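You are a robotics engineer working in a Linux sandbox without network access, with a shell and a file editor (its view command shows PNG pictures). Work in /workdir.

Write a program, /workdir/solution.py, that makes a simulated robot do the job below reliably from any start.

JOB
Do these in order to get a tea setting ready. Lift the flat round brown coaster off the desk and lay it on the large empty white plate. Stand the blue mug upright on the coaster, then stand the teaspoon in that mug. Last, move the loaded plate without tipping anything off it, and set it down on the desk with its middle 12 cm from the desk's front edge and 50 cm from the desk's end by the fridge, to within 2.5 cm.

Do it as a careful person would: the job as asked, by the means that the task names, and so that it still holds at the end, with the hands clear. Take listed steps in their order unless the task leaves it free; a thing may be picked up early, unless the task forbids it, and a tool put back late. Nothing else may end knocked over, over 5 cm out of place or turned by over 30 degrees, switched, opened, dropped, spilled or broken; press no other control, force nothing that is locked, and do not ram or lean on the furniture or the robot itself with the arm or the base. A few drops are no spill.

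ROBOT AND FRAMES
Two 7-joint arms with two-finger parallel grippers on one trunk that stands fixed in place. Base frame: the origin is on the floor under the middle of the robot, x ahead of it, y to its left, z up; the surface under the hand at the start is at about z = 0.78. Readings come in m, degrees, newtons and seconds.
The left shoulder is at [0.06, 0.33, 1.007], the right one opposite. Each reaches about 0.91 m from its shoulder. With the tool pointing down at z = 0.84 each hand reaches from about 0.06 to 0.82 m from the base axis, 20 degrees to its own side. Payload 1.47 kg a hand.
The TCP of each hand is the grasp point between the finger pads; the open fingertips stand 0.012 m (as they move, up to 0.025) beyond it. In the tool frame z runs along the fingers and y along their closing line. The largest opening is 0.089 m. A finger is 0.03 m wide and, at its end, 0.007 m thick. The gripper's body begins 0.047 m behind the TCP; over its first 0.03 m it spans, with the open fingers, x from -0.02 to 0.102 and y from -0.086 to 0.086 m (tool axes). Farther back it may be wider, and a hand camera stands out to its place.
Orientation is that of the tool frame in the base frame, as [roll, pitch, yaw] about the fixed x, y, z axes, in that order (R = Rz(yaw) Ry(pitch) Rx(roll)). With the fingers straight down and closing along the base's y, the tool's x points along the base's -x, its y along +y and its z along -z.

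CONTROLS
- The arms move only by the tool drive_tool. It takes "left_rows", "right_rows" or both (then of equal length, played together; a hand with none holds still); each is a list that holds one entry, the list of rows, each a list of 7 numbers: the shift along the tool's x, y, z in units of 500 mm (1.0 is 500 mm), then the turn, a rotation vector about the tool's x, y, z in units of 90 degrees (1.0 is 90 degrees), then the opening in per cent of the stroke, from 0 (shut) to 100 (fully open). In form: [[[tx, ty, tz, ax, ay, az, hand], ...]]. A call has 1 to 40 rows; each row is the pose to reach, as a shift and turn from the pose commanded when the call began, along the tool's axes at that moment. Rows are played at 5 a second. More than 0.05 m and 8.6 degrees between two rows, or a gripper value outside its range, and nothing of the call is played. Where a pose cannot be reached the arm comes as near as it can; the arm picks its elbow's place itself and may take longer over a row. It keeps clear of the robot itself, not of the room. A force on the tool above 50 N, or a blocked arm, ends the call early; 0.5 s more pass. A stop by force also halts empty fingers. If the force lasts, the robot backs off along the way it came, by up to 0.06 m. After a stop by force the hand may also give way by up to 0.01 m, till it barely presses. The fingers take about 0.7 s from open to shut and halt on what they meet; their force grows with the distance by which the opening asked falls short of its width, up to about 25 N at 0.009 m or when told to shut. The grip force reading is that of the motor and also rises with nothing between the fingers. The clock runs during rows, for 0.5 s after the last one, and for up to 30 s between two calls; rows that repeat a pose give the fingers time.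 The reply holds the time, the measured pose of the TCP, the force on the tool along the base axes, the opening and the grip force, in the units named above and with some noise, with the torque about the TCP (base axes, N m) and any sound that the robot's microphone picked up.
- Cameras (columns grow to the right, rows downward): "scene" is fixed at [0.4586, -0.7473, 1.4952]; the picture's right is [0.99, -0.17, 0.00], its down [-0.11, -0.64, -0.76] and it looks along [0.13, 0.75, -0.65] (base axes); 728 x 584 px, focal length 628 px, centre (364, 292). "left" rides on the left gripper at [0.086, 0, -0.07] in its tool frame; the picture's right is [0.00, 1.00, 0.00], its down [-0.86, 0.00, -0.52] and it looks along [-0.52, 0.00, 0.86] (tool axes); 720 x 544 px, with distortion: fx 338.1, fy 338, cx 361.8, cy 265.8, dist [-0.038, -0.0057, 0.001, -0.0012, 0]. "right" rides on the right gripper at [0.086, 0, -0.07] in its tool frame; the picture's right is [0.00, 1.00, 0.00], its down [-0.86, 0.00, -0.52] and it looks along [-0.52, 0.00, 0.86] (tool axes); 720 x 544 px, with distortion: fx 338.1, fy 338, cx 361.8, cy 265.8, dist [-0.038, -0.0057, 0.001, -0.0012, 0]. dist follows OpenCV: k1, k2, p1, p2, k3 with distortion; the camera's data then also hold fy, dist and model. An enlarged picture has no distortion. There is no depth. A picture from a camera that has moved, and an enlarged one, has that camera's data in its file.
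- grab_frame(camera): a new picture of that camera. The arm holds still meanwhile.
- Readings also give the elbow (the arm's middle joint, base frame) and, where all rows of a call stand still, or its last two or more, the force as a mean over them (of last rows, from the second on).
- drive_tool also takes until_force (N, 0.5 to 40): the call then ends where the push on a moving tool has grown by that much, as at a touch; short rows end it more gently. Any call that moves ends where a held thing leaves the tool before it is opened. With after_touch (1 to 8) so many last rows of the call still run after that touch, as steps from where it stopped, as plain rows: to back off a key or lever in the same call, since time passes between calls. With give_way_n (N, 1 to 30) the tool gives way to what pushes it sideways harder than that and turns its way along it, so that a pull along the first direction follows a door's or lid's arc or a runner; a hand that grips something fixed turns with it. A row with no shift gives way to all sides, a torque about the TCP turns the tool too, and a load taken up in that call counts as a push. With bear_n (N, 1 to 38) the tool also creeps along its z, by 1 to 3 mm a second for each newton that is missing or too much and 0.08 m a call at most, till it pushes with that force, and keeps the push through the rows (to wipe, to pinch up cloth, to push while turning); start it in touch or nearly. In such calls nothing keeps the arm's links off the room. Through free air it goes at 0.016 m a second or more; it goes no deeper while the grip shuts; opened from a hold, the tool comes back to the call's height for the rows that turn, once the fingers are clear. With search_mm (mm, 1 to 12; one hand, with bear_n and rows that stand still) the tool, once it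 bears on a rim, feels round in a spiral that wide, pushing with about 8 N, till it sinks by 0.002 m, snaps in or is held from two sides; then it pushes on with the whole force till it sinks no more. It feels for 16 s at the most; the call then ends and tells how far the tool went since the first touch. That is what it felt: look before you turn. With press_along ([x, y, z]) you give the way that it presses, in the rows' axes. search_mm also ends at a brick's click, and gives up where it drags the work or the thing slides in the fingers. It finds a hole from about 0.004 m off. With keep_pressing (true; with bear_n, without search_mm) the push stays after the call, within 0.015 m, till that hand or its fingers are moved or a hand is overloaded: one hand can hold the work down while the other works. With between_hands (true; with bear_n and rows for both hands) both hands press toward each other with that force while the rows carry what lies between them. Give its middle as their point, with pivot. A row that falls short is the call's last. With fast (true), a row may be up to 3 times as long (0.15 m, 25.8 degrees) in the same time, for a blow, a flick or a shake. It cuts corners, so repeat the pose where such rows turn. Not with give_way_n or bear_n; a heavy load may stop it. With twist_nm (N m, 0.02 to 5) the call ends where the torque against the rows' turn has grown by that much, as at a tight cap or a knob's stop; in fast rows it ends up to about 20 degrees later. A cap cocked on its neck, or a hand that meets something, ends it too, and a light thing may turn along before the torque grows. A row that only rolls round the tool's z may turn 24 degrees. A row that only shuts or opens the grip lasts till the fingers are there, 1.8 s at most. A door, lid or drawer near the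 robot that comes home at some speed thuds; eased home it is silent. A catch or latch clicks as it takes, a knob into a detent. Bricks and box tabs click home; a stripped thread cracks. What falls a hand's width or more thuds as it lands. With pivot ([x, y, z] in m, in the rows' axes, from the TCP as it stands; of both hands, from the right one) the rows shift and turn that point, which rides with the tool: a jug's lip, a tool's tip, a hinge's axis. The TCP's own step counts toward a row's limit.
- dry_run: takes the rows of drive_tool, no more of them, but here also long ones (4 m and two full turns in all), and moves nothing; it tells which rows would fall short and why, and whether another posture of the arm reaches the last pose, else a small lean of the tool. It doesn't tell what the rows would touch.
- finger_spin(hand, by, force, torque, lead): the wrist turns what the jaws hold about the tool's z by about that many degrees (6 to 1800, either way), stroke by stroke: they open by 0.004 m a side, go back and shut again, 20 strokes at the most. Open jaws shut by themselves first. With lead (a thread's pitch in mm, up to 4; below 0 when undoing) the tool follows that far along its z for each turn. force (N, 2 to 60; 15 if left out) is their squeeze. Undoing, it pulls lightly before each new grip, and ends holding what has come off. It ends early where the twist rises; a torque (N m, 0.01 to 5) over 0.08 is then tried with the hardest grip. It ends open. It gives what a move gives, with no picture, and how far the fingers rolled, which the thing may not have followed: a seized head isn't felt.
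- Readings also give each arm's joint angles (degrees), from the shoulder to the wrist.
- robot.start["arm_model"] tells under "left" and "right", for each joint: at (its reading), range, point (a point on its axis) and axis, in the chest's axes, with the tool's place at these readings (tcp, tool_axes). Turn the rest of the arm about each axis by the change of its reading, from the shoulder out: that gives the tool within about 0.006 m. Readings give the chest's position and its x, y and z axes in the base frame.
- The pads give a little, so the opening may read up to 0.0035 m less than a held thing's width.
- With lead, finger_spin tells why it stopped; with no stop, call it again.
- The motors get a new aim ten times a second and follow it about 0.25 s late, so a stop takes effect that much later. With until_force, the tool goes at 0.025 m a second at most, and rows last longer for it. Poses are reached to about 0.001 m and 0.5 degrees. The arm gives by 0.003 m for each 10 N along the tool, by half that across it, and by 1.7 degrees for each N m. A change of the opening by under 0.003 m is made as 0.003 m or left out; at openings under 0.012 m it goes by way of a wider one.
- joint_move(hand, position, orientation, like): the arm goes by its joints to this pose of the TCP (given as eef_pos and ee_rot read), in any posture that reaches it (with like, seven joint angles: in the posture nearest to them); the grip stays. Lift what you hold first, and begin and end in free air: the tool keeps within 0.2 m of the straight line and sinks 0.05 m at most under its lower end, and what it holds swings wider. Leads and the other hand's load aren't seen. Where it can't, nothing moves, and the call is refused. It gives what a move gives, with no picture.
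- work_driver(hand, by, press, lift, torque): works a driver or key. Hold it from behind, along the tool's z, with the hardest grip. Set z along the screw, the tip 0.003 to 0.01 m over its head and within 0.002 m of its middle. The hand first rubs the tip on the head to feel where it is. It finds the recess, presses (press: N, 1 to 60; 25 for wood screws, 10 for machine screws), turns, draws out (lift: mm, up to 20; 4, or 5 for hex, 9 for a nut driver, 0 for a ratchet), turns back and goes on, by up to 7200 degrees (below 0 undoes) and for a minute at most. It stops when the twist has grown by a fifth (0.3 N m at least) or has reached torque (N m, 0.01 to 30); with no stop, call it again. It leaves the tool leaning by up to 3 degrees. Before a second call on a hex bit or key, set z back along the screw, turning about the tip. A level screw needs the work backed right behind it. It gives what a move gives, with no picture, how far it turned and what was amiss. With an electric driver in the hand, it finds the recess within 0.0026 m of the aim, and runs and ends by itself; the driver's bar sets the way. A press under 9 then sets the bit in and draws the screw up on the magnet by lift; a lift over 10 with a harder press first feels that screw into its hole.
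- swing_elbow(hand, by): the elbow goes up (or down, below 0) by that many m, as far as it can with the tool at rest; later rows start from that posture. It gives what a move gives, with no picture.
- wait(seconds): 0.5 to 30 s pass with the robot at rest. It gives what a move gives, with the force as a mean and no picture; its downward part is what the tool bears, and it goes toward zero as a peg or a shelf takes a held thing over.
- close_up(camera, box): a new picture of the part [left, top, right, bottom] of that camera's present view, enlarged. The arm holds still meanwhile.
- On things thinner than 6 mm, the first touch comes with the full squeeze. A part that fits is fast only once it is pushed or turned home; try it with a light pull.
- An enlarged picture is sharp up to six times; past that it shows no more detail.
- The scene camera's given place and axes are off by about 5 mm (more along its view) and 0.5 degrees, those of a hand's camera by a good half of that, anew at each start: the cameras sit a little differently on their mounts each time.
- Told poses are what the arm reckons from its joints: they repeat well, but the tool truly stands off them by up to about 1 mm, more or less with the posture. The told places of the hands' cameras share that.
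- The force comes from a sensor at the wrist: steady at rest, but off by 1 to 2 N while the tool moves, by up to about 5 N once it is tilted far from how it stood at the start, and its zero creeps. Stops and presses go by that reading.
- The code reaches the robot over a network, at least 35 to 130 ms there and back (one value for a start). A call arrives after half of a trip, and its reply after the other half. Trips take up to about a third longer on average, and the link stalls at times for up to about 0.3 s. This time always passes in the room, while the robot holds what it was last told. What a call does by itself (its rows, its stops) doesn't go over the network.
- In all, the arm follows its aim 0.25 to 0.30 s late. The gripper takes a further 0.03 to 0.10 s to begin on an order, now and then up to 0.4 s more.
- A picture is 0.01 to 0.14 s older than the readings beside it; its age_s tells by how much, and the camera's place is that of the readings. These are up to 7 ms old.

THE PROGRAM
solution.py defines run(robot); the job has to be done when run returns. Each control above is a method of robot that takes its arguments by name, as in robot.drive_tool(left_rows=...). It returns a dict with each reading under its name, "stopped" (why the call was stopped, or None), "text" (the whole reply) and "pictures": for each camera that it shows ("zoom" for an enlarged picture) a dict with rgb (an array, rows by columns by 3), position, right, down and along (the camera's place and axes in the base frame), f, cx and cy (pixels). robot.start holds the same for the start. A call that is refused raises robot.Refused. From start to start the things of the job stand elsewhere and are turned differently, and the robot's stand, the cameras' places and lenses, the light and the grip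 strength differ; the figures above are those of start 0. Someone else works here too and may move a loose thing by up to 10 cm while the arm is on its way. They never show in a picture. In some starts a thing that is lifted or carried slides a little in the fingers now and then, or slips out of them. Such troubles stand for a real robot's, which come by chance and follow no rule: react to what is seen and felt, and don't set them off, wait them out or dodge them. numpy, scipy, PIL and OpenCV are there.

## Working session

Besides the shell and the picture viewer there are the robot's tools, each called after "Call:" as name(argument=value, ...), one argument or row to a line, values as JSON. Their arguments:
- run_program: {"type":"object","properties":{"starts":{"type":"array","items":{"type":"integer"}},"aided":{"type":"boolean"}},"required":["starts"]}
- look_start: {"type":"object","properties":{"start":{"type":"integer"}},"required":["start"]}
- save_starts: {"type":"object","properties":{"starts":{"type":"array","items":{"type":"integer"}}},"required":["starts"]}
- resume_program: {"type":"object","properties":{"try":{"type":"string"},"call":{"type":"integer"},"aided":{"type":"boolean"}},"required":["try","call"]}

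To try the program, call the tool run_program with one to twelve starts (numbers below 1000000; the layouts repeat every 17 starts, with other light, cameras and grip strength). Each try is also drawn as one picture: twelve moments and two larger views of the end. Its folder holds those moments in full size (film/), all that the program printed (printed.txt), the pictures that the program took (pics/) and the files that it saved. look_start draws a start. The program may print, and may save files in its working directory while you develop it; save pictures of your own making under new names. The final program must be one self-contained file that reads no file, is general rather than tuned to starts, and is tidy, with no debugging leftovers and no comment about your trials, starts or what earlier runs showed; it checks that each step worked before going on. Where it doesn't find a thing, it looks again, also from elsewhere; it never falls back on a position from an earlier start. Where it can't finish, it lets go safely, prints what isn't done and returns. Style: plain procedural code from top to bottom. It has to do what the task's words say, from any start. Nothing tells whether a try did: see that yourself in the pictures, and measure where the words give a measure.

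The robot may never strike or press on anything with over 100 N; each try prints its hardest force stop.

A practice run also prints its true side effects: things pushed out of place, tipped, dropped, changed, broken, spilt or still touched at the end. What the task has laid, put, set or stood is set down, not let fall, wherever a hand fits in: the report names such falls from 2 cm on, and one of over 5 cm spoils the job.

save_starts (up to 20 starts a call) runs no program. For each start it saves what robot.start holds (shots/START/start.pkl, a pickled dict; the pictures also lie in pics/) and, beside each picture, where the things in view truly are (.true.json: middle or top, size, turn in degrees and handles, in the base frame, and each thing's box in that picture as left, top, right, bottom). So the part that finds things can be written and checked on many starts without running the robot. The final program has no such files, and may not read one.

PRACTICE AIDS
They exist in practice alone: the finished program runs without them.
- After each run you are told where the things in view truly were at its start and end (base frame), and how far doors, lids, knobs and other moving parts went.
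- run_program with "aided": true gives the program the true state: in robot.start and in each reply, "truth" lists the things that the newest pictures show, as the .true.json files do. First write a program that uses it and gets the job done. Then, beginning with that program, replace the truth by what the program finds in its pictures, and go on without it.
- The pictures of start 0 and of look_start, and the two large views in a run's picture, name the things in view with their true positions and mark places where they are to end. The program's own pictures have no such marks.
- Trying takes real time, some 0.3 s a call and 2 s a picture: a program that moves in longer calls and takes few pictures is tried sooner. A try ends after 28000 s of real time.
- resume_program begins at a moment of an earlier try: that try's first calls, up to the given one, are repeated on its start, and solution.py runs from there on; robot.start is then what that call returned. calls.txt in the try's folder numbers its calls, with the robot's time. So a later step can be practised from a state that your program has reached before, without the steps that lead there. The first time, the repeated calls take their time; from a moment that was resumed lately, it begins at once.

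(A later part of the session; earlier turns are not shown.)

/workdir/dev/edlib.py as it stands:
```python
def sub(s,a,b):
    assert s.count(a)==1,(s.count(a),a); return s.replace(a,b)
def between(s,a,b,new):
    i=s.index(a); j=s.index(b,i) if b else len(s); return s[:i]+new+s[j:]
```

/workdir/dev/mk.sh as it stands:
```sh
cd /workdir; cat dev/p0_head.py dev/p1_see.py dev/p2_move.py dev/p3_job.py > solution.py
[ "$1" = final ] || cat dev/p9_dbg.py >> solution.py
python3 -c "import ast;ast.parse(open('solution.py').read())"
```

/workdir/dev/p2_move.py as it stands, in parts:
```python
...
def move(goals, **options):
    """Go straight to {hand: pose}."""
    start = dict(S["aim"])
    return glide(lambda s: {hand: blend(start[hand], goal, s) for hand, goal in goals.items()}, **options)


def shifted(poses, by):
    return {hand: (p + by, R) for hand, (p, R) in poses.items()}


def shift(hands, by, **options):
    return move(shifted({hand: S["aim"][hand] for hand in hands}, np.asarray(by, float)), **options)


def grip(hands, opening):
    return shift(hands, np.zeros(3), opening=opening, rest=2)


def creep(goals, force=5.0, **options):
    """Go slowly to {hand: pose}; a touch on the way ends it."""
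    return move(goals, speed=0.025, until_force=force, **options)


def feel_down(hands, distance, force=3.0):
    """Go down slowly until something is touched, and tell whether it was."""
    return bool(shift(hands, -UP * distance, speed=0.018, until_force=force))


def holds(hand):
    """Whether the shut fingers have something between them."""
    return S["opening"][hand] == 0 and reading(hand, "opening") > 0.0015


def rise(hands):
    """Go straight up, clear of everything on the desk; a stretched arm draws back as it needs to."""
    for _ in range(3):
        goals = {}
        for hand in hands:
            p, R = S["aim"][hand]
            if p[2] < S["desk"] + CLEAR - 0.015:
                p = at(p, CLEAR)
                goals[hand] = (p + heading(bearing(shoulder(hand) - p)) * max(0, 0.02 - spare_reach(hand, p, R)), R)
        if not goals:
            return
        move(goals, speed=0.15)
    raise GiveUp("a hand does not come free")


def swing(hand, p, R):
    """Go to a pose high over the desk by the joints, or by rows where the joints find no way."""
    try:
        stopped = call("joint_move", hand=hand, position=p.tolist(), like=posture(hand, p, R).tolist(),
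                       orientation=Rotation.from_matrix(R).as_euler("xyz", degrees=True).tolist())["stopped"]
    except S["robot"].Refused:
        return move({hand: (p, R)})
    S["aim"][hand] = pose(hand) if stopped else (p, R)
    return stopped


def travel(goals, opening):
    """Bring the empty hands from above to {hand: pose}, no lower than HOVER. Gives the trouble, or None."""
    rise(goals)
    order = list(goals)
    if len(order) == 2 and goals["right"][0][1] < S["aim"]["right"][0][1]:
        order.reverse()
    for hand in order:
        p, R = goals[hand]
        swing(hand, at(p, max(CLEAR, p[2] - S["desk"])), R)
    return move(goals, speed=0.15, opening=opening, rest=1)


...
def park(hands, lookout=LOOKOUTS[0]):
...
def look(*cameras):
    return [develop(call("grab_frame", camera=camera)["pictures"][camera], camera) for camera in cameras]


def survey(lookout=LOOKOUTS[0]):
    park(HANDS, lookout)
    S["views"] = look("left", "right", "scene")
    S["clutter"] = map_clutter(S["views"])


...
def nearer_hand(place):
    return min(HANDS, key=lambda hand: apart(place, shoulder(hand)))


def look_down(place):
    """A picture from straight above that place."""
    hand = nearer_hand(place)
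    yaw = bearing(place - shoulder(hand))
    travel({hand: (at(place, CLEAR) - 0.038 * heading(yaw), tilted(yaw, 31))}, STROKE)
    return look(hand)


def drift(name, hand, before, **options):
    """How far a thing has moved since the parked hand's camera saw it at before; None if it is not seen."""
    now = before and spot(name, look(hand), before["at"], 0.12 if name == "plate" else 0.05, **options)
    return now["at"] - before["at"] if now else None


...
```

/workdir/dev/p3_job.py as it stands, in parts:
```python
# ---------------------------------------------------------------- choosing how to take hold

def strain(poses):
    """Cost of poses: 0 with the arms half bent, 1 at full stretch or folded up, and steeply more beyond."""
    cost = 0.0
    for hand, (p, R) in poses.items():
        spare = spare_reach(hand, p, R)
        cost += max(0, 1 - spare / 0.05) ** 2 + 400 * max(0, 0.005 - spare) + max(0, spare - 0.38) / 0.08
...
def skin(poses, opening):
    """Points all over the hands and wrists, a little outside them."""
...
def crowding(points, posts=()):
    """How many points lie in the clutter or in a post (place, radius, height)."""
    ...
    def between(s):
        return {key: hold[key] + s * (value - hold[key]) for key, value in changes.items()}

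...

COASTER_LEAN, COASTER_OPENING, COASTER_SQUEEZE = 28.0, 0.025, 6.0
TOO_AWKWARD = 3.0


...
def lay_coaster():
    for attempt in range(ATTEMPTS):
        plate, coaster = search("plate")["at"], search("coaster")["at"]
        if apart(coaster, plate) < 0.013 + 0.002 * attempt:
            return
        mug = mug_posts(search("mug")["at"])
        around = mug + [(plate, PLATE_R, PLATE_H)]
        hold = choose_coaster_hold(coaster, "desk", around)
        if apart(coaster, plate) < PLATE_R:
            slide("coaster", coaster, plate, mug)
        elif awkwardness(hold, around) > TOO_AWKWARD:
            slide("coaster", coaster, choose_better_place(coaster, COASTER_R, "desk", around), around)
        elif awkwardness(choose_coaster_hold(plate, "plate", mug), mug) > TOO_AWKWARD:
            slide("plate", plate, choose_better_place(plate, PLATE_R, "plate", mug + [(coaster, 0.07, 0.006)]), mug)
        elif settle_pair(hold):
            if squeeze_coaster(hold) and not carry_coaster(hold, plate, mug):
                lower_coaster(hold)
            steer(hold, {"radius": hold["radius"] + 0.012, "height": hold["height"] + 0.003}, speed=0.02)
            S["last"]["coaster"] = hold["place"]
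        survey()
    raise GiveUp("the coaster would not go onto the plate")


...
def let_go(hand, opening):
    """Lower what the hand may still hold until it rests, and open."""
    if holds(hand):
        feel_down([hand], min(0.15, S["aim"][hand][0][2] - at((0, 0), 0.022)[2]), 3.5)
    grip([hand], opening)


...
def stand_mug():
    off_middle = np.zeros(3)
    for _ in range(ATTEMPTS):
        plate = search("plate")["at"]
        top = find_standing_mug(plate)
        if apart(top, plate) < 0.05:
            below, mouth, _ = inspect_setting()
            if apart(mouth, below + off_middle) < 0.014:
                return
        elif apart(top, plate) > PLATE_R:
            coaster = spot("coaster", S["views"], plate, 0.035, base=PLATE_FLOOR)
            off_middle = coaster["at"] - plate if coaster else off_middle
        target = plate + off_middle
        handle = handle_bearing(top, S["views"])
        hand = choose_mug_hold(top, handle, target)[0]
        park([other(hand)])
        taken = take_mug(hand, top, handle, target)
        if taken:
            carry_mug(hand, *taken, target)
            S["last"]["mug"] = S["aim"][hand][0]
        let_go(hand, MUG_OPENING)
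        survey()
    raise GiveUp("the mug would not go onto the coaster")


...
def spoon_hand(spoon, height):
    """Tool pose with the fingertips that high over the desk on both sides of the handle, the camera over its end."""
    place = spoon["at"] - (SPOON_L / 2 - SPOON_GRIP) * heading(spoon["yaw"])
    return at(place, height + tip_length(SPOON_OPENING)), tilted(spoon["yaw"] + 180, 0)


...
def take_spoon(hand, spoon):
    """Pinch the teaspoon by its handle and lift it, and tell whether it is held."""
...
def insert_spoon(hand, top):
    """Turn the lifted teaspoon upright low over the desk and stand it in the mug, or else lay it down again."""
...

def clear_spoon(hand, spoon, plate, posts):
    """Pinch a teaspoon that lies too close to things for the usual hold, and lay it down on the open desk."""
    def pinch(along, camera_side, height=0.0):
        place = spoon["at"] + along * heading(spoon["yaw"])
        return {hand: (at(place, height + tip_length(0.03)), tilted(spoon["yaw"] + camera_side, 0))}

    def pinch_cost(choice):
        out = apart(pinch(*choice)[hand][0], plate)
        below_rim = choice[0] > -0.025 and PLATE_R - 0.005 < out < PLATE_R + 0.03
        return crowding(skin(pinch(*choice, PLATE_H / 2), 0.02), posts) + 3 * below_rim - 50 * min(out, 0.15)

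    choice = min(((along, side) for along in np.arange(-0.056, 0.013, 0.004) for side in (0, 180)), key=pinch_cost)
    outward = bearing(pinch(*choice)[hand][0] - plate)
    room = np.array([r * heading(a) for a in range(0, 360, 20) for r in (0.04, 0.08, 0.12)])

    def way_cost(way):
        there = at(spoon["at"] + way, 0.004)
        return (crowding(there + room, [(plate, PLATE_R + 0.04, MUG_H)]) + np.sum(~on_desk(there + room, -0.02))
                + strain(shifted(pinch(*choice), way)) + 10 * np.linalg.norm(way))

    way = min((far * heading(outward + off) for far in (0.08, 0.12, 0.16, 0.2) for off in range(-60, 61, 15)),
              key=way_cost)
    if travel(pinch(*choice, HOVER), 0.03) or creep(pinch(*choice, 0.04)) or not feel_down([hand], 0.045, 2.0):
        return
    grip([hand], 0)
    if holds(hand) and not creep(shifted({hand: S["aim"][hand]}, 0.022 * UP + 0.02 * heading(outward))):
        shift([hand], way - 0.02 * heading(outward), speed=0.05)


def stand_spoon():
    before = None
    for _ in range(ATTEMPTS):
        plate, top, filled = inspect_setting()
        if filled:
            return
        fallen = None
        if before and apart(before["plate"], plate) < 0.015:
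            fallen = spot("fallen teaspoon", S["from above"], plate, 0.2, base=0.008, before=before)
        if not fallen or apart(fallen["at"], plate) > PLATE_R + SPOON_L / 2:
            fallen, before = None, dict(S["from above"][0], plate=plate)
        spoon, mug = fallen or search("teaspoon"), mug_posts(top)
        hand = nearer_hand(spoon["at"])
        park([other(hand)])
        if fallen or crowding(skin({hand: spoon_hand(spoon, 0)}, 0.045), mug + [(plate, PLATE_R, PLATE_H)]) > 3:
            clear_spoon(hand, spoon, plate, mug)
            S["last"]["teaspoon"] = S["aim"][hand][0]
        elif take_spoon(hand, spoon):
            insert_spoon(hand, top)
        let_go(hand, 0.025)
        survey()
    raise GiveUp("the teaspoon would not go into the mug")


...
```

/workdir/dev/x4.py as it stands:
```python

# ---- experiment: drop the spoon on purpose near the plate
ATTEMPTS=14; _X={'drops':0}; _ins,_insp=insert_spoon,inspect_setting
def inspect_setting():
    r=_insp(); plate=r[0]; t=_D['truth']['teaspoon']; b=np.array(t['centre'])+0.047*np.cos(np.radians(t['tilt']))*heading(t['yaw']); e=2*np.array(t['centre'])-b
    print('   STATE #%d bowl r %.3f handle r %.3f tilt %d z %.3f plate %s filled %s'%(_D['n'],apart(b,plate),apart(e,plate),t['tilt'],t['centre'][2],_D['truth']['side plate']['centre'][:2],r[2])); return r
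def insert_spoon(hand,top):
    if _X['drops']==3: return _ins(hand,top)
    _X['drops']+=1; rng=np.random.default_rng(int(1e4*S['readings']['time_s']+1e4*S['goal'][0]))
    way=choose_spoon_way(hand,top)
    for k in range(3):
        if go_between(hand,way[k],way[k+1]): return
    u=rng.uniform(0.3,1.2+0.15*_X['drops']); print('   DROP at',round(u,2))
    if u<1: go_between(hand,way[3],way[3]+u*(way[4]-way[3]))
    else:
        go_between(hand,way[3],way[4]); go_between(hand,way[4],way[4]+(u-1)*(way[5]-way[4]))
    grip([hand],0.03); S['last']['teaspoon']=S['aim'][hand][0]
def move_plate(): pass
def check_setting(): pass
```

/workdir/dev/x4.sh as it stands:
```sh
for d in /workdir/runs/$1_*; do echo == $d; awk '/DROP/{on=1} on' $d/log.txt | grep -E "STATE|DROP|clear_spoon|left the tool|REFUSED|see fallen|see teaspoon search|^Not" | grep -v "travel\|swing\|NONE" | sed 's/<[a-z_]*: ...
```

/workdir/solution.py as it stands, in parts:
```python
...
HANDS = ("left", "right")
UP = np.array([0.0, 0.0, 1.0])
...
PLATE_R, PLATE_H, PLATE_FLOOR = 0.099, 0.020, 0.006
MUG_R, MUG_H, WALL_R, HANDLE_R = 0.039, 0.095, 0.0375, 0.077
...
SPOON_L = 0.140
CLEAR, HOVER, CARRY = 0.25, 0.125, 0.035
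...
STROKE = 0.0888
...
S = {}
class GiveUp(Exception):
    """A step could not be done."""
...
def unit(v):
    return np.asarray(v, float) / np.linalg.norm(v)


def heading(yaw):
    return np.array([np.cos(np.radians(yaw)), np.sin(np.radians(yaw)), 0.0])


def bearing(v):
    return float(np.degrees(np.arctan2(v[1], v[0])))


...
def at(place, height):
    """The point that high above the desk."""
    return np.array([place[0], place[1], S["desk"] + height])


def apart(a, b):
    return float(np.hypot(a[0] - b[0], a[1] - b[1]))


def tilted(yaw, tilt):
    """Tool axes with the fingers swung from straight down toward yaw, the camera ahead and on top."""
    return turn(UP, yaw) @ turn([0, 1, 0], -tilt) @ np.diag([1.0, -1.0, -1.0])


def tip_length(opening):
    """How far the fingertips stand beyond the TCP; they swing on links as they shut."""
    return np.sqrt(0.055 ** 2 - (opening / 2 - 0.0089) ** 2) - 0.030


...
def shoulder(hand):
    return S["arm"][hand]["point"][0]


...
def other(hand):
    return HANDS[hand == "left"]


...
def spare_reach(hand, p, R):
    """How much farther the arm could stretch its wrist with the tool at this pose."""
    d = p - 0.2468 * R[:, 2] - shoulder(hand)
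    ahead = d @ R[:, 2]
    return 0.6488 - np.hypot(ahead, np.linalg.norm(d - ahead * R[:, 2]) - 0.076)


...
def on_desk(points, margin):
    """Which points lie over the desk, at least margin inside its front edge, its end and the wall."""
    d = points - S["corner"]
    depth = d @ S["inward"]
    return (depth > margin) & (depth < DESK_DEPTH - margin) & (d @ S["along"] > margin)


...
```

```bash
cd /workdir; mkdir -p dev/old/v26; cp dev/p[0-3]*.py dev/old/v26/; cat > dev/e5.py <<'E'
from edlib import *
s=open('/workdir/dev/p2_move.py').read()
s=between(s,'def rise(hands):','def swing(','''def high_above(hand, p, R):
    """The pose above this one that is clear of everything on the desk; a stretched arm draws back as it needs to."""
    p = at(p, max(CLEAR, p[2] - S["desk"]))
    return p + heading(bearing(shoulder(hand) - p)) * max(0, 0.02 - spare_reach(hand, p, R)), R


def rise(hands):
    for _ in range(3):
        low = [hand for hand in hands if S["aim"][hand][0][2] < S["desk"] + CLEAR - 0.015]
        if not low:
            return
        move({hand: high_above(hand, *S["aim"][hand]) for hand in low}, speed=0.15)
    raise GiveUp("a hand does not come free")


''')
s=sub(s,'''        p, R = goals[hand]
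        swing(hand, at(p, max(CLEAR, p[2] - S["desk"])), R)
''','''        swing(hand, *high_above(hand, *goals[hand]))
''')
s=between(s,'def look_down(place):','def drift(','''def look_down(place):
    """A picture from straight above that place, made of two, with the fingers open and shut, to hide little."""
    hand = nearer_hand(place)
    yaw = bearing(place - shoulder(hand))
    travel({hand: (at(place, CLEAR) - 0.038 * heading(yaw), tilted(yaw, 31))}, STROKE)
    pic, = look(hand)
    grip([hand], 0)
    shut, = look(hand)
    colour = np.where(pic["free"][..., None], pic["colour"], shut["colour"])
    return [dict(pic, colour=colour, free=pic["free"] | shut["free"])]


''')
open('/workdir/dev/p2_move.py','w').write(s)
s=open('/workdir/dev/p3_job.py').read()
s=between(s,'def clear_spoon(','def stand_spoon():','''def spoon_pinch(spoon, hand, along, camera_side, tilt, height):
    """A hand's pose with its fingertips that high on both sides of the teaspoon, that far along it from its middle."""
    R = tilted(spoon["yaw"] + camera_side, tilt)
    tips = R @ (-0.01 * (tilt > 0), 0, tip_length(0.03))
    return {hand: (at(spoon["at"] + along * heading(spoon["yaw"]), height) - tips, R)}


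def choose_spoon_pinch(spoon, plate, posts):
    """The pinch within reach that is farthest out from the plate and keeps off the mug."""
    def cost(choice):
        hand, along, _, tilt = choice
        out = apart(spoon["at"] + along * heading(spoon["yaw"]), plate)
        below_rim = along > -0.025 and PLATE_R - 0.005 < out < PLATE_R + 0.03
        return (crowding(skin(spoon_pinch(spoon, *choice, PLATE_H / 2), 0.02), posts) + 3 * below_rim
                - 50 * min(out, 0.15) + strain(spoon_pinch(spoon, *choice, HOVER)) + tilt / 10
                + apart(spoon["at"], shoulder(hand)))

    return min(((hand, along, camera_side, tilt) for hand in HANDS for along in np.arange(-0.056, 0.013, 0.004)
                for camera_side in (0, 180) for tilt in (0, 15, 30)), key=cost)


def choose_spoon_shift(spoon, lifted, plate, posts):
    """A short and free way from the lifted pose to where the usual hold fits and reaches the teaspoon."""
    room = np.array([r * heading(a) for a in range(0, 360, 20) for r in (0.04, 0.08, 0.12)])
    length = np.outer(np.linspace(-0.5, 0.5, 15), SPOON_L * heading(spoon["yaw"]))
    carried = np.vstack([skin(lifted, 0.005), at(spoon["at"], 0.015) + length])

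    def cost(way):
        there = at(spoon["at"] + way, 0.004)
        swept = np.vstack([carried + s * way for s in (0.25, 0.5, 0.75)])
        return (crowding(there + room, [(plate, PLATE_R + 0.04, MUG_H)]) + np.sum(~on_desk(there + room, -0.02))
                + crowding(swept, posts) + crowding(swept, [(plate, PLATE_R, PLATE_H)]) / 3 + 10 * np.linalg.norm(way)
                + strain(shifted(lifted, way)) + strain({nearer_hand(there): spoon_hand(dict(spoon, at=there), HOVER)}))

    return min((far * heading(a) for far in (0.08, 0.12, 0.16, 0.2, 0.25) for a in range(0, 360, 15)), key=cost)


def clear_spoon(spoon, plate, posts):
    """Pinch a teaspoon that the usual hold does not fit or reach, and lay it down on the open desk."""
    choice = choose_spoon_pinch(spoon, plate, posts)
    hand, off_rim = choice[0], 0.02 * unit(at(spoon["at"], 0) - at(plate, 0))
    way = choose_spoon_shift(spoon, spoon_pinch(spoon, *choice, PLATE_H), plate, posts)
    park([other(hand)])
    if travel(spoon_pinch(spoon, *choice, HOVER), 0.03) or creep(spoon_pinch(spoon, *choice, 0.04)):
        return
    if feel_down([hand], 0.045, 2.0):
        grip([hand], 0)
    if holds(hand) and not creep(shifted({hand: S["aim"][hand]}, 0.022 * UP + off_rim)):
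        shift([hand], way - off_rim, speed=0.05)
    S["last"]["teaspoon"] = S["aim"][hand][0]
    let_go(hand, 0.025)


''')
s=between(s,'''        park([other(hand)])
        if fallen or crowding(''','''        survey()
    raise GiveUp("the teaspoon would''','''        cramped = crowding(skin({hand: spoon_hand(spoon, 0)}, 0.045), mug + [(plate, PLATE_R, PLATE_H)])
        if fallen or cramped + strain({hand: spoon_hand(spoon, HOVER)}) > TOO_AWKWARD:
            clear_spoon(spoon, plate, mug)
        else:
            park([other(hand)])
            if take_spoon(hand, spoon):
                insert_spoon(hand, top)
            let_go(hand, 0.025)
''')
s=sub(s,'''COASTER_LEAN, COASTER_OPENING, COASTER_SQUEEZE = 28.0, 0.025, 6.0
TOO_AWKWARD = 3.0
''','''COASTER_LEAN, COASTER_OPENING, COASTER_SQUEEZE = 28.0, 0.025, 6.0
''')
s=sub(s,'''how to take hold

def strain''','''how to take hold

# Strain and crowding beyond this call for moving a thing to a better place first.
TOO_AWKWARD = 3.0


def strain''')
open('/workdir/dev/p3_job.py','w').write(s)
E
cd dev; python3 e5.py; cd ..; sh dev/mk.sh; cat dev/x4.py >> solution.py; awk 'length>120{print FILENAME": "FNR}' dev/p[0-3]*.py
```

```text
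(no output)
```

```bash
cd /workdir; grep -n "def high_above\|def choose_spoon_shift\|^TOO_AWKWARD\|experiment" solution.py; ls runs | tail -4
```

```text
553:def high_above(hand, p, R):
689:TOO_AWKWARD = 3.0
1193:def choose_spoon_shift(spoon, lifted, plate, posts):
1408:# ---- experiment: drop the spoon on purpose near the plate
026_start226
026_start230
026_start233
026_start235
```

Call:
run_program(
  starts=[233,235,226,230],
  aided=true,
)

```text
start 233: the program ran to its end; ended at 492 s after 318 calls; force stops 0; side effects: none; picture: runs/027_start233/film.png
truly, at the start (base frame, m): coaster middle [0.431, 0.072, 0.783], turned -150.0 degrees; side plate middle [0.736, -0.041, 0.79], turned 82.0 degrees; mug middle [0.665, 0.273, 0.827], turned -1.0 degrees; teaspoon middle [0.414, -0.153, 0.787], turned -134.0 degrees; desk top fridge end top [0.69, 0.26, 0.78], turned -90.0 degrees
truly, at the end (base frame, m): coaster middle [0.737, -0.043, 0.789], turned -152.0 degrees; side plate middle [0.736, -0.041, 0.79], turned 82.0 degrees; mug middle [0.756, -0.054, 0.84], turned -27.0 degrees; teaspoon middle [0.526, 0.109, 0.787], turned -120.0 degrees; desk top fridge end top [0.69, 0.26, 0.78], turned -90.0 degrees; lid middle [0.73, -0.5, 0.978], turned -82.0 degrees; green rag middle [0.453, 0.559, 0.787], its own corners [[0.346, 0.631, 0.783], [0.349, 0.616, 0.79], [0.526, 0.65, 0.79], [0.525, 0.653, 0.783]], 53% lying open; plum drink bottle middle [0.73, -0.5, 0.881], turned -82.0 degrees
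truly, parts that move: top desk drawer slides from 0 (shut) to 340 (open) mm: 0 at the start, 0 to 0 on the way, 0 at the end; chair seat turns from 0 (shut) to 360 (open) degrees: 0 at the start, 0 to 0 on the way, 0 at the end; middle desk drawer slides from 0 (shut) to 340 (open) mm: 0 at the start, 0 to 0 on the way, 0 at the end
Not done: teaspoon in the mug, plate at its place, setting whole at the end (the teaspoon would not go into the mug).
END calls 318 t 491.4

start 235: the program ran to its end; ended at 421 s after 258 calls; force stops 0; side effects: none; picture: runs/027_start235/film.png
truly, at the start (base frame, m): coaster middle [0.464, 0.228, 0.783], turned 28.0 degrees; side plate middle [0.571, -0.069, 0.79], turned 174.0 degrees; mug middle [0.929, 0.173, 0.827], turned -3.0 degrees; teaspoon middle [0.441, -0.305, 0.787], turned -108.0 degrees; desk top fridge end top [0.69, 0.21, 0.78], turned -90.0 degrees
truly, at the end (base frame, m): coaster middle [0.578, -0.117, 0.789], turned 19.0 degrees; side plate middle [0.579, -0.11, 0.79], turned 166.0 degrees; mug middle [0.584, -0.122, 0.84], turned -44.0 degrees; teaspoon middle [0.632, -0.19, 0.799], turned -120.0 degrees; desk top fridge end top [0.69, 0.21, 0.78], turned -90.0 degrees; green rag middle [0.453, 0.509, 0.787], its own corners [[0.347, 0.581, 0.783], [0.349, 0.566, 0.79], [0.526, 0.6, 0.79], [0.525, 0.603, 0.783]], 53% lying open; plum drink bottle middle [0.73, -0.55, 0.881], turned -82.0 degrees
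truly, parts that move: chair seat turns from 0 (shut) to 360 (open) degrees: 0 at the start, 0 to 0 on the way, 0 at the end; top desk drawer slides from 0 (shut) to 340 (open) mm: 0 at the start, 0 to 0 on the way, 0 at the end
Not done: teaspoon in the mug, plate at its place, setting whole at the end (the teaspoon is not to be seen).
END calls 258 t 421.1

start 226: the program ran to its end; ended at 465 s after 308 calls; force stops 0; side effects: none; picture: runs/027_start226/film.png
truly, at the start (base frame, m): coaster middle [0.575, 0.21, 0.783], turned 61.0 degrees; side plate middle [0.576, -0.081, 0.79], turned 2.0 degrees; mug middle [0.803, 0.191, 0.827], turned -158.0 degrees; teaspoon middle [0.445, -0.272, 0.787], turned 31.0 degrees; desk top fridge end top [0.69, 0.21, 0.78], turned -90.0 degrees
truly, at the end (base frame, m): coaster middle [0.575, -0.08, 0.789], turned 61.0 degrees; side plate middle [0.576, -0.081, 0.79], turned 2.0 degrees; mug middle [0.559, -0.079, 0.84], turned 178.0 degrees; teaspoon middle [0.618, -0.128, 0.8], turned -166.0 degrees; desk top fridge end top [0.69, 0.21, 0.78], turned -90.0 degrees; green rag middle [0.453, 0.509, 0.787], its own corners [[0.347, 0.581, 0.783], [0.349, 0.566, 0.79], [0.526, 0.6, 0.79], [0.525, 0.603, 0.783]], 53% lying open; plum drink bottle middle [0.73, -0.55, 0.881], turned -82.0 degrees
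truly, parts that move: chair seat turns from 0 (shut) to 360 (open) degrees: 0 at the start, 0 to 0 on the way, 0 at the end; top desk drawer slides from 0 (shut) to 340 (open) mm: 0 at the start, 0 to 0 on the way, 0 at the end; middle desk drawer slides from 0 (shut) to 340 (open) mm: 0 at the start, 0 to 0 on the way, 0 at the end
Not done: teaspoon in the mug, plate at its place, setting whole at the end (the teaspoon would not go into the mug).
END calls 308 t 464.5

start 230: the program ran to its end; ended at 606 s after 345 calls; force stops 0; side effects: none; picture: runs/027_start230/film.png
truly, at the start (base frame, m): coaster middle [0.635, 0.304, 0.783], turned -149.0 degrees; side plate middle [0.536, -0.048, 0.79], turned 1.0 degrees; mug middle [0.744, 0.145, 0.827], turned 88.0 degrees; teaspoon middle [0.398, -0.308, 0.787], turned -127.0 degrees; desk top fridge end top [0.69, 0.21, 0.78], turned -90.0 degrees; green rag middle [0.453, 0.509, 0.787], its own corners [[0.347, 0.581, 0.783], [0.349, 0.566, 0.79], [0.526, 0.6, 0.79], [0.525, 0.603, 0.783]], 53% lying open
truly, at the end (base frame, m): coaster middle [0.505, -0.045, 0.789], turned -130.0 degrees; side plate middle [0.513, -0.053, 0.79], turned 18.0 degrees; mug middle [0.518, -0.024, 0.84], turned 50.0 degrees; teaspoon middle [0.575, -0.142, 0.787], turned -142.0 degrees; desk top fridge end top [0.69, 0.21, 0.78], turned -90.0 degrees; green rag middle [0.453, 0.509, 0.787], its own corners [[0.347, 0.581, 0.783], [0.349, 0.566, 0.79], [0.526, 0.6, 0.79], [0.525, 0.603, 0.783]], 53% lying open; plum drink bottle middle [0.73, -0.55, 0.881], turned -82.0 degrees
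truly, parts that move: wide desk drawer slides from 0 (shut) to 340 (open) mm: 0 at the start, 0 to 0 on the way, 0 at the end; chair seat turns from 0 (shut) to 360 (open) degrees: 0 at the start, 0 to 0 on the way, 0 at the end
Not done: teaspoon in the mug, plate at its place, setting whole at the end (the teaspoon would not go into the mug).
END calls 345 t 605.8
```

```bash
cd /workdir; sh dev/x4.sh 027 | cut -c1-900
```

```text
== /workdir/runs/027_start226
   DROP at 1.13
   STATE #130 bowl r 0.057 handle r 0.100 tilt 16 z 0.800 plate [0.576, -0.081] filled False
   see fallen teaspoon stand_spoon:1233 r #128 [0.611 -0.135] 0.61 err [-7 -7] yaw -176
#133 clear_spoon:1215 r z[0.8716] o0.0301 STOP row 17 (right hand): touch; 
   STATE #144 bowl r 0.057 handle r 0.100 tilt 16 z 0.800 plate [0.576, -0.081] filled False
   see fallen teaspoon stand_spoon:1233 r #142 [0.611 -0.135] 0.62 err [-7 -7] yaw -176
#147 clear_spoon:1215 r z[0.8715] o0.0301 STOP row 18 (right hand): touch; 
   STATE #158 bowl r 0.056 handle r 0.099 tilt 16 z 0.800 plate [0.576, -0.081] filled False
   see fallen teaspoon stand_spoon:1233 r #156 [0.611 -0.135] 0.60 err [-7 -7] yaw -176
#161 clear_spoon:1215 r z[0.8460] o0.0301 ; #162 feel_down:545 r z[0.8270] o0.0301 STOP row 10 (right hand): touch; #163 grip:535 r z[0.8270] o0.0000 ; 
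   STATE #175 bowl r 0.057 handle r 0.099 tilt 16 z 0.800 plate [0.576, -0.081] filled False
   see fallen teaspoon stand_spoon:1233 r #173 [0.611 -0.135] 0.60 err [-7 -7] yaw -176
#178 clear_spoon:1215 r z[0.8715] o0.0301 STOP row 17 (right hand): touch; 
   STATE #189 bowl r 0.056 handle r 0.099 tilt 16 z 0.800 plate [0.576, -0.081] filled False
   see fallen teaspoon stand_spoon:1233 r #187 [0.611 -0.135] 0.61 err [-7 -7] yaw -176
#192 clear_spoon:1215 r z[0.8463] o0.0301 ; #193 feel_down:545 r z[0.8268] o0.0301 STOP row 10 (right hand): touch; #194 grip:535 r z[0.8269] o0.0000 ; 
   STATE #206 bowl r 0.056 handle r 0.099 tilt 16 z 0.800 plate [0.576, -0.081] filled False
   see fallen teaspoon stand_spoon:1233 r #204 [0.609 -0.135] 0.61 err [-9 -7] yaw -176
#209 clear_spoon:1215 r z[0.8470] o0.0301 ; #210 feel_down:545 r z[0.8273] o0.0301 STOP row 10 (right hand): touch; #211 grip:535 r z[0.8273] o0.0000 ; 
   STATE #223 bowl r 0.057 handle r 0.099 tilt 16 z 0.800 plate [0.576, -0.081] filled False
   see fallen teaspoon stand_spoon:1233 r #221 [0.611 -0.134] 0.62 err [-7 -6] yaw -176
#226 clear_spoon:1215 r z[0.8713] o0.0301 STOP row 18 (right hand): touch; 
   STATE #237 bowl r 0.057 handle r 0.100 tilt 16 z 0.800 plate [0.576, -0.081] filled False
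   see fallen teaspoon stand_spoon:1233 r #235 [0.611 -0.135] 0.61 err [-7 -7] yaw -176
#240 clear_spoon:1215 r z[0.8713] o0.0301 STOP row 17 (right hand): touch; 
   STATE #251 bowl r 0.057 handle r 0.099 tilt 16 z 0.800 plate [0.576, -0.081] filled False
   see fallen teaspoon stand_spoon:1233 r #249 [0.611 -0.135] 0.59 err [-7 -7] yaw -176
#254 clear_spoon:1215 r z[0.8716] o0.0301 STOP row 17 (right hand): touch; 
   STATE #265 bowl r 0.057 handle r 0.100 tilt 16 z 0.800 plate [0.576, -0.081] filled False
   see fallen teaspoon stand_spoon:1233 r #263 [0.611 -0.135] 0.59 err [-7 -7] yaw -176
#268 clear_spoon:1215 r z[0.8460] o0.0301 ; #269 feel_down:545 r z[0.8264] o0.0301 STOP row 10 (right hand): touch; #270 grip:535 r z[0.8265] o0.0000 ; 
   STATE #282 bowl r 0.057 handle r 0.099 tilt 16 z 0.800 plate [0.576, -0.081] filled False
   see fallen teaspoon stand_spoon:1233 r #280 [0.611 -0.135] 0.61 err [-7 -7] yaw -176
#285 clear_spoon:1215 r z[0.8464] o0.0301 ; #286 feel_down:545 r z[0.8267] o0.0301 STOP row 10 (right hand): touch; #287 grip:535 r z[0.8267] o0.0000 ; 
   STATE #299 bowl r 0.057 handle r 0.100 tilt 16 z 0.800 plate [0.576, -0.081] filled False
   see fallen teaspoon stand_spoon:1233 r #297 [0.611 -0.135] 0.62 err [-7 -7] yaw -176
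#302 clear_spoon:1215 r z[0.8715] o0.0301 STOP row 18 (right hand): touch; 
Not done: teaspoon in the mug, plate at its place, setting whole at the end (the teaspoon would not go into th
== /workdir/runs/027_start230
   DROP at 0.41
   STATE #116 bowl r 0.123 handle r 0.094 tilt 14 z 0.799 plate [0.536, -0.048] filled False
   see fallen teaspoon stand_spoon:1233 r #114 [0.555 -0.136] 0.78 err [2 6] yaw -1
#119 clear_spoon:1215 r z[0.8442] o0.0300 ; #120 feel_down:545 r z[0.8171] o0.0300 STOP row 12 (right hand): touch; #121 grip:535 r z[0.8228] o0.0071 ; #122 clear_spoon:1219 r z[0.8388] o0.0071 ; #123 clear_spoon:1220 r z[0.8387] o0.0071 ; 
   STATE #136 bowl r 0.304 handle r 0.241 tilt 3 z 0.788 plate [0.513, -0.051] filled False
   DROP at 0.41
   STATE #163 bowl r 0.125 handle r 0.119 tilt 13 z 0.787 plate [0.513, -0.051] filled False
   see fallen teaspoon stand_spoon:1233 r #161 [0.572 -0.139] 0.65 err [-3 3] yaw 4
#166 clear_spoon:1215 r z[0.8447] o0.0300 ; #167 feel_down:545 r z[0.8249] o0.0300 STOP row 10 (right hand): touch; #168 grip:535 r z[0.8246] o0.0000 ; 
   STATE #180 bowl r 0.125 handle r 0.120 tilt 13 z 0.787 plate [0.513, -0.051] filled False
   see fallen teaspoon stand_spoon:1233 r #178 [0.574 -0.138] 0.66 err [-1 4] yaw 4
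#183 clear_spoon:1215 r z[0.8448] o0.0300 ; #184 feel_down:545 r z[0.8248] o0.0300 STOP row 10 (right hand): touch; #185 grip:535 r z[0.8248] o0.0000 ; 
   STATE #197 bowl r 0.125 handle r 0.120 tilt 13 z 0.787 plate [0.513, -0.051] filled False
   see fallen teaspoon stand_spoon:1233 r #195 [0.574 -0.138] 0.65 err [-1 4] yaw 4
#200 clear_spoon:1215 r z[0.8448] o0.0300 ; #201 feel_down:545 r z[0.8250] o0.0300 STOP row 10 (right hand): touch; #202 grip:535 r z[0.8250] o0.0000 ; 
   STATE #214 bowl r 0.124 handle r 0.119 tilt 13 z 0.787 plate [0.513, -0.051] filled False
   see fallen teaspoon stand_spoon:1233 r #212 [0.571 -0.139] 0.67 err [-4 3] yaw 4
#217 clear_spoon:1215 r z[0.8444] o0.0300 ; #218 feel_down:545 r z[0.8249] o0.0300 STOP row 10 (right hand): touch; #219 grip:535 r z[0.8247] o0.0000 ; 
   STATE #231 bowl r 0.124 handle r 0.118 tilt 13 z 0.787 plate [0.513, -0.051] filled False
   see fallen teaspoon stand_spoon:1233 r #229 [0.572 -0.139] 0.67 err [-3 3] yaw 4
#234 clear_spoon:1215 r z[0.8441] o0.0300 ; #235 feel_down:545 r z[0.8246] o0.0300 STOP row 10 (right hand): touch; #236 grip:535 r z[0.8245] o0.0000 ; 
   STATE #248 bowl r 0.124 handle r 0.119 tilt 13 z 0.787 plate [0.513, -0.053] filled False
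   see fallen teaspoon stand_spoon:1233 r #246 [0.574 -0.139] 0.68 err [-1 3] yaw 4
#251 clear_spoon:1215 r z[0.8452] o0.0300 ; #252 feel_down:545 r z[0.8249] o0.0300 STOP row 10 (right hand): touch; #253 grip:535 r z[0.8249] o0.0000 ; 
   STATE #265 bowl r 0.124 handle r 0.119 tilt 13 z 0.787 plate [0.513, -0.053] filled False
   see fallen teaspoon stand_spoon:1233 r #263 [0.572 -0.139] 0.66 err [-3 3] yaw 4
#268 clear_spoon:1215 r z[0.8447] o0.0300 ; #269 feel_down:545 r z[0.8249] o0.0300 STOP row 10 (right hand): touch; #270 grip:535 r z[0.8249] o0.0000 ; 
   STATE #282 bowl r 0.124 handle r 0.118 tilt 13 z 0.787 plate [0.513, -0.053] filled False
   see fallen teaspoon stand_spoon:1233 r #280 [0.572 -0.139] 0.67 err [-3 3] yaw 4
#285 clear_spoon:1215 r z[0.8448] o0.0300 ; #286 feel_down:545 r z[0.8248] o0.0300 STOP row 10 (right hand): touch; #287 grip:535 r z[0.8248] o0.0000 ; 
   STATE #299 bowl r 0.124 handle r 0.119 tilt 13 z 0.787 plate [0.513, -0.053] filled False
   see fallen teaspoon stand_spoon:1233 r #297 [0.574 -0.139] 0.67 err [-1 3] yaw 4
#302 clear_spoon:1215 r z[0.8448] o0.0300 ; #303 feel_down:545 r z[0.8249] o0.0300 STOP row 10 (right hand): touch; #304 grip:535 r z[0.8246] o0.0000 ; 
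   STATE #316 bowl r 0.124 handle r 0.119 tilt 13 z 0.787 plate [0.513, -0.053] filled False
   see fallen teaspoon stand_spoon:1233 r #314 [0.571 -0.139] 0.65 err [-4 3] yaw 4
#319 clear_spoon:1215 r z[0.8445] o0.0300 ; #320 feel_down:545 r z[0.8250] o0.0300 STOP row 10 (right hand): touch; #321 grip:535 r z[0.8250] o0.0000 ; 
   STATE #333 bowl r 0.123 handle r 0.118 tilt 13 z 0.787 plate [0.513, -0.053] filled False
   see fallen teaspoon stand_spoon:1233 r #331 [0.572 -0.140] 0.67 err [-3 2] yaw 4
#336 clear_spoon:1215 r z[0.8446] o0.0300 ; #337 feel_down:545 r z[0.8248] o0.0300 STOP row 10 (right hand): touch; #338 grip:535 r z[0.8245] o0.0000 ; 
Not done: teaspoon in the mug, plate at its place, setting whole at the end (the teaspoon would not go into th
== /workdir/runs/027_start233
   DROP at 1.28
   STATE #103 bowl r 0.061 handle r 0.086 tilt 29 z 0.801 plate [0.736, -0.041] filled False
   see fallen teaspoon stand_spoon:1233 r #101 [0.704 0.012] 0.66 err [4 4] yaw -3
#106 clear_spoon:1215 r z[0.8483] o0.0301 ; #107 feel_down:545 r z[0.8479] o0.0301 STOP row 4 (right hand): touch; #108 grip:535 r z[0.8481] o0.0000 ; 
   STATE #120 bowl r 0.060 handle r 0.085 tilt 29 z 0.801 plate [0.736, -0.041] filled False
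   see fallen teaspoon stand_spoon:1233 r #118 [0.703 0.012] 0.66 err [3 4] yaw -3
#123 clear_spoon:1215 r z[0.8479] o0.0301 ; #124 feel_down:545 r z[0.8476] o0.0301 STOP row 4 (right hand): touch; #125 grip:535 r z[0.8480] o0.0000 ; 
   STATE #137 bowl r 0.060 handle r 0.086 tilt 27 z 0.801 plate [0.736, -0.041] filled False
   see fallen teaspoon stand_spoon:1233 r #135 [0.703 0.012] 0.66 err [3 4] yaw -3
   STATE #150 bowl r 0.060 handle r 0.086 tilt 27 z 0.801 plate [0.736, -0.041] filled False
   see fallen teaspoon stand_spoon:1233 r #148 [0.703 0.012] 0.66 err [3 4] yaw -3
#153 clear_spoon:1215 r z[0.8481] o0.0301 ; #154 feel_down:545 r z[0.8477] o0.0301 STOP row 4 (right hand): touch; #155 grip:535 r z[0.8481] o0.0000 ; 
   STATE #167 bowl r 0.061 handle r 0.086 tilt 27 z 0.801 plate [0.736, -0.041] filled False
   see fallen teaspoon stand_spoon:1233 r #165 [0.703 0.012] 0.66 err [3 4] yaw -3
#170 clear_spoon:1215 r z[0.8476] o0.0301 ; #171 feel_down:545 r z[0.8472] o0.0301 STOP row 4 (right hand): touch; #172 grip:535 r z[0.8477] o0.0000 ; 
   STATE #184 bowl r 0.060 handle r 0.086 tilt 27 z 0.801 plate [0.736, -0.041] filled False
   see fallen teaspoon stand_spoon:1233 r #182 [0.703 0.012] 0.66 err [3 4] yaw -3
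#187 clear_spoon:1215 r z[0.8478] o0.0301 ; #188 feel_down:545 r z[0.8469] o0.0301 STOP row 4 (right hand): touch; #189 grip:535 r z[0.8471] o0.0000 ; 
   STATE #201 bowl r 0.061 handle r 0.086 tilt 27 z 0.801 plate [0.736, -0.041] filled False
   see fallen teaspoon stand_spoon:1233 r #199 [0.703 0.012] 0.66 err [3 4] yaw -3
#204 clear_spoon:1215 r z[0.8477] o0.0301 ; #205 feel_down:545 r z[0.8463] o0.0301 STOP row 4 (right hand): touch; #206 grip:535 r z[0.8475] o0.0000 ; 
   STATE #218 bowl r 0.060 handle r 0.086 tilt 27 z 0.801 plate [0.736, -0.041] filled False
   see fallen teaspoon stand_spoon:1233 r #216 [0.703 0.012] 0.66 err [3 4] yaw -3
#221 clear_spoon:1215 r z[0.8469] o0.0301 ; #222 feel_down:545 r z[0.8446] o0.0301 STOP row 4 (right hand): touch; #223 grip:535 r z[0.8461] o0.0000 ; 
   STATE #235 bowl r 0.061 handle r 0.087 tilt 25 z 0.800 plate [0.736, -0.041] filled False
   see fallen teaspoon stand_spoon:1233 r #233 [0.703 0.012] 0.66 err [3 4] yaw -3
#238 clear_spoon:1215 r z[0.8462] o0.0301 ; #239 feel_down:545 r z[0.8440] o0.0301 STOP row 4 (right hand): touch; #240 grip:535 r z[0.8449] o0.0000 ; 
   STATE #252 bowl r 0.060 handle r 0.087 tilt 25 z 0.800 plate [0.736, -0.041] filled False
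   see fallen teaspoon stand_spoon:1233 r #250 [0.703 0.012] 0.66 err [3 4] yaw -3
#255 clear_spoon:1215 r z[0.8469] o0.0301 ; #256 feel_down:545 r z[0.8337] o0.0301 STOP row 8 (right hand): touch; #257 grip:535 r z[0.8336] o0.0000 ; 
   STATE #269 bowl r 0.061 handle r 0.087 tilt 25 z 0.800 plate [0.736, -0.041] filled False
   see fallen teaspoon stand_spoon:1233 r #267 [0.704 0.012] 0.66 err [4 4] yaw -3
#272 clear_spoon:1215 r z[0.8464] o0.0301 ; #273 feel_down:545 r z[0.8396] o0.0301 STOP row 6 (right hand): touch; #274 grip:535 r z[0.8398] o0.0000 ; 
   STATE #286 bowl r 0.061 handle r 0.087 tilt 23 z 0.800 plate [0.736, -0.041] filled False
   see fallen teaspoon stand_spoon:1233 r #284 [0.703 0.012] 0.66 err [3 4] yaw -3
#289 clear_spoon:1215 r z[0.8456] o0.0301 ; #290 feel_down:545 r z[0.8279] o0.0301 STOP row 9 (right hand): touch; #291 grip:535 r z[0.8288] o0.0000 ; 
   STATE #303 bowl r 0.064 handle r 0.089 tilt 8 z 0.800 plate [0.736, -0.041] filled False
   see fallen teaspoon stand_spoon:1233 r #301 [0.701 0.009] 0.71 err [2 1] yaw -1
#306 clear_spoon:1215 r z[0.8464] o0.0301 ; #307 feel_down:545 r z[0.8268] o0.0301 STOP row 10 (right hand): touch; #308 grip:535 r z[0.8267] o0.0080 ; #309 clear_spoon:1219 r z[0.8488] o0.0080 ; #310 clear_spoon:1220 r z[0.8488] o0.0080 ; 
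Not done: teaspoon in the mug, plate at its place, setting whole at the end (the teaspoon would not go into th
== /workdir/runs/027_start235
   DROP at 0.61
   STATE #106 bowl r 0.135 handle r 0.093 tilt 19 z 0.798 plate [0.571, -0.069] filled False
   see fallen teaspoon stand_spoon:1233 r #104 [0.588 -0.185] 0.66 err [5 -6] yaw -6
#109 clear_spoon:1215 r z[0.8466] o0.0300 ; #110 feel_down:545 r z[0.8263] o0.0300 STOP row 10 (right hand): touch; #111 grip:535 r z[0.8266] o0.0000 ; 
   STATE #123 bowl r 0.123 handle r 0.107 tilt 13 z 0.787 plate [0.571, -0.07] filled False
   see fallen teaspoon stand_spoon:1233 r #121 [0.585 -0.181] 0.72 err [-0 -2] yaw 0
#126 clear_spoon:1215 r z[0.8466] o0.0300 ; #127 feel_down:545 r z[0.8261] o0.0300 STOP row 10 (right hand): touch; #128 grip:535 r z[0.8273] o0.0000 ; 
   STATE #140 bowl r 0.115 handle r 0.097 tilt 13 z 0.787 plate [0.574, -0.079] filled False
   see fallen teaspoon stand_spoon:1233 r #138 [0.588 -0.183] 0.80 err [3 -4] yaw 0
#143 clear_spoon:1215 r z[0.8453] o0.0300 ; #144 feel_down:545 r z[0.8250] o0.0300 STOP row 10 (right hand): touch; #145 grip:535 r z[0.8250] o0.0000 ; 
   STATE #157 bowl r 0.116 handle r 0.098 tilt 13 z 0.787 plate [0.574, -0.079] filled False
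   see fallen teaspoon stand_spoon:1233 r #155 [0.588 -0.183] 0.79 err [3 -4] yaw 0
#160 clear_spoon:1215 r z[0.8451] o0.0300 ; #161 feel_down:545 r z[0.8248] o0.0300 STOP row 10 (right hand): touch; #162 grip:535 r z[0.8248] o0.0000 ; 
   STATE #174 bowl r 0.116 handle r 0.099 tilt 13 z 0.787 plate [0.574, -0.079] filled False
   see fallen teaspoon stand_spoon:1233 r #172 [0.589 -0.182] 0.79 err [4 -3] yaw 0
#177 clear_spoon:1215 r z[0.8445] o0.0300 ; #178 feel_down:545 r z[0.8215] o0.0300 STOP row 11 (right hand): touch; #179 grip:535 r z[0.8221] o0.0079 ; #180 clear_spoon:1219 r z[0.8432] o0.0055 ; #181 clear_spoon:1220 r z[0.8432] o0.0000 STOP row 7 (right hand): the held thing left the tool; the commanded; 
   STATE #193 bowl r 0.207 handle r 0.124 tilt 13 z 0.787 plate [0.579, -0.11] filled False
   DROP at 0.41
   STATE #220 bowl r 0.119 handle r 0.076 tilt 15 z 0.799 plate [0.579, -0.11] filled False
   see fallen teaspoon stand_spoon:1233 r #218 [0.636 -0.198] 0.58 err [7 -8] yaw -172
#223 clear_spoon:1215 r z[0.8450] o0.0300 ; #224 feel_down:545 r z[0.8107] o0.0300 STOP row 14 (right hand): touch; #225 grip:535 r z[0.8107] o0.0000 ; 
   STATE #237 bowl r 0.117 handle r 0.082 tilt 19 z 0.799 plate [0.579, -0.11] filled False
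Not done: teaspoon in the mug, plate at its place, setting whole at the end (the teaspoon is not to be seen).
```

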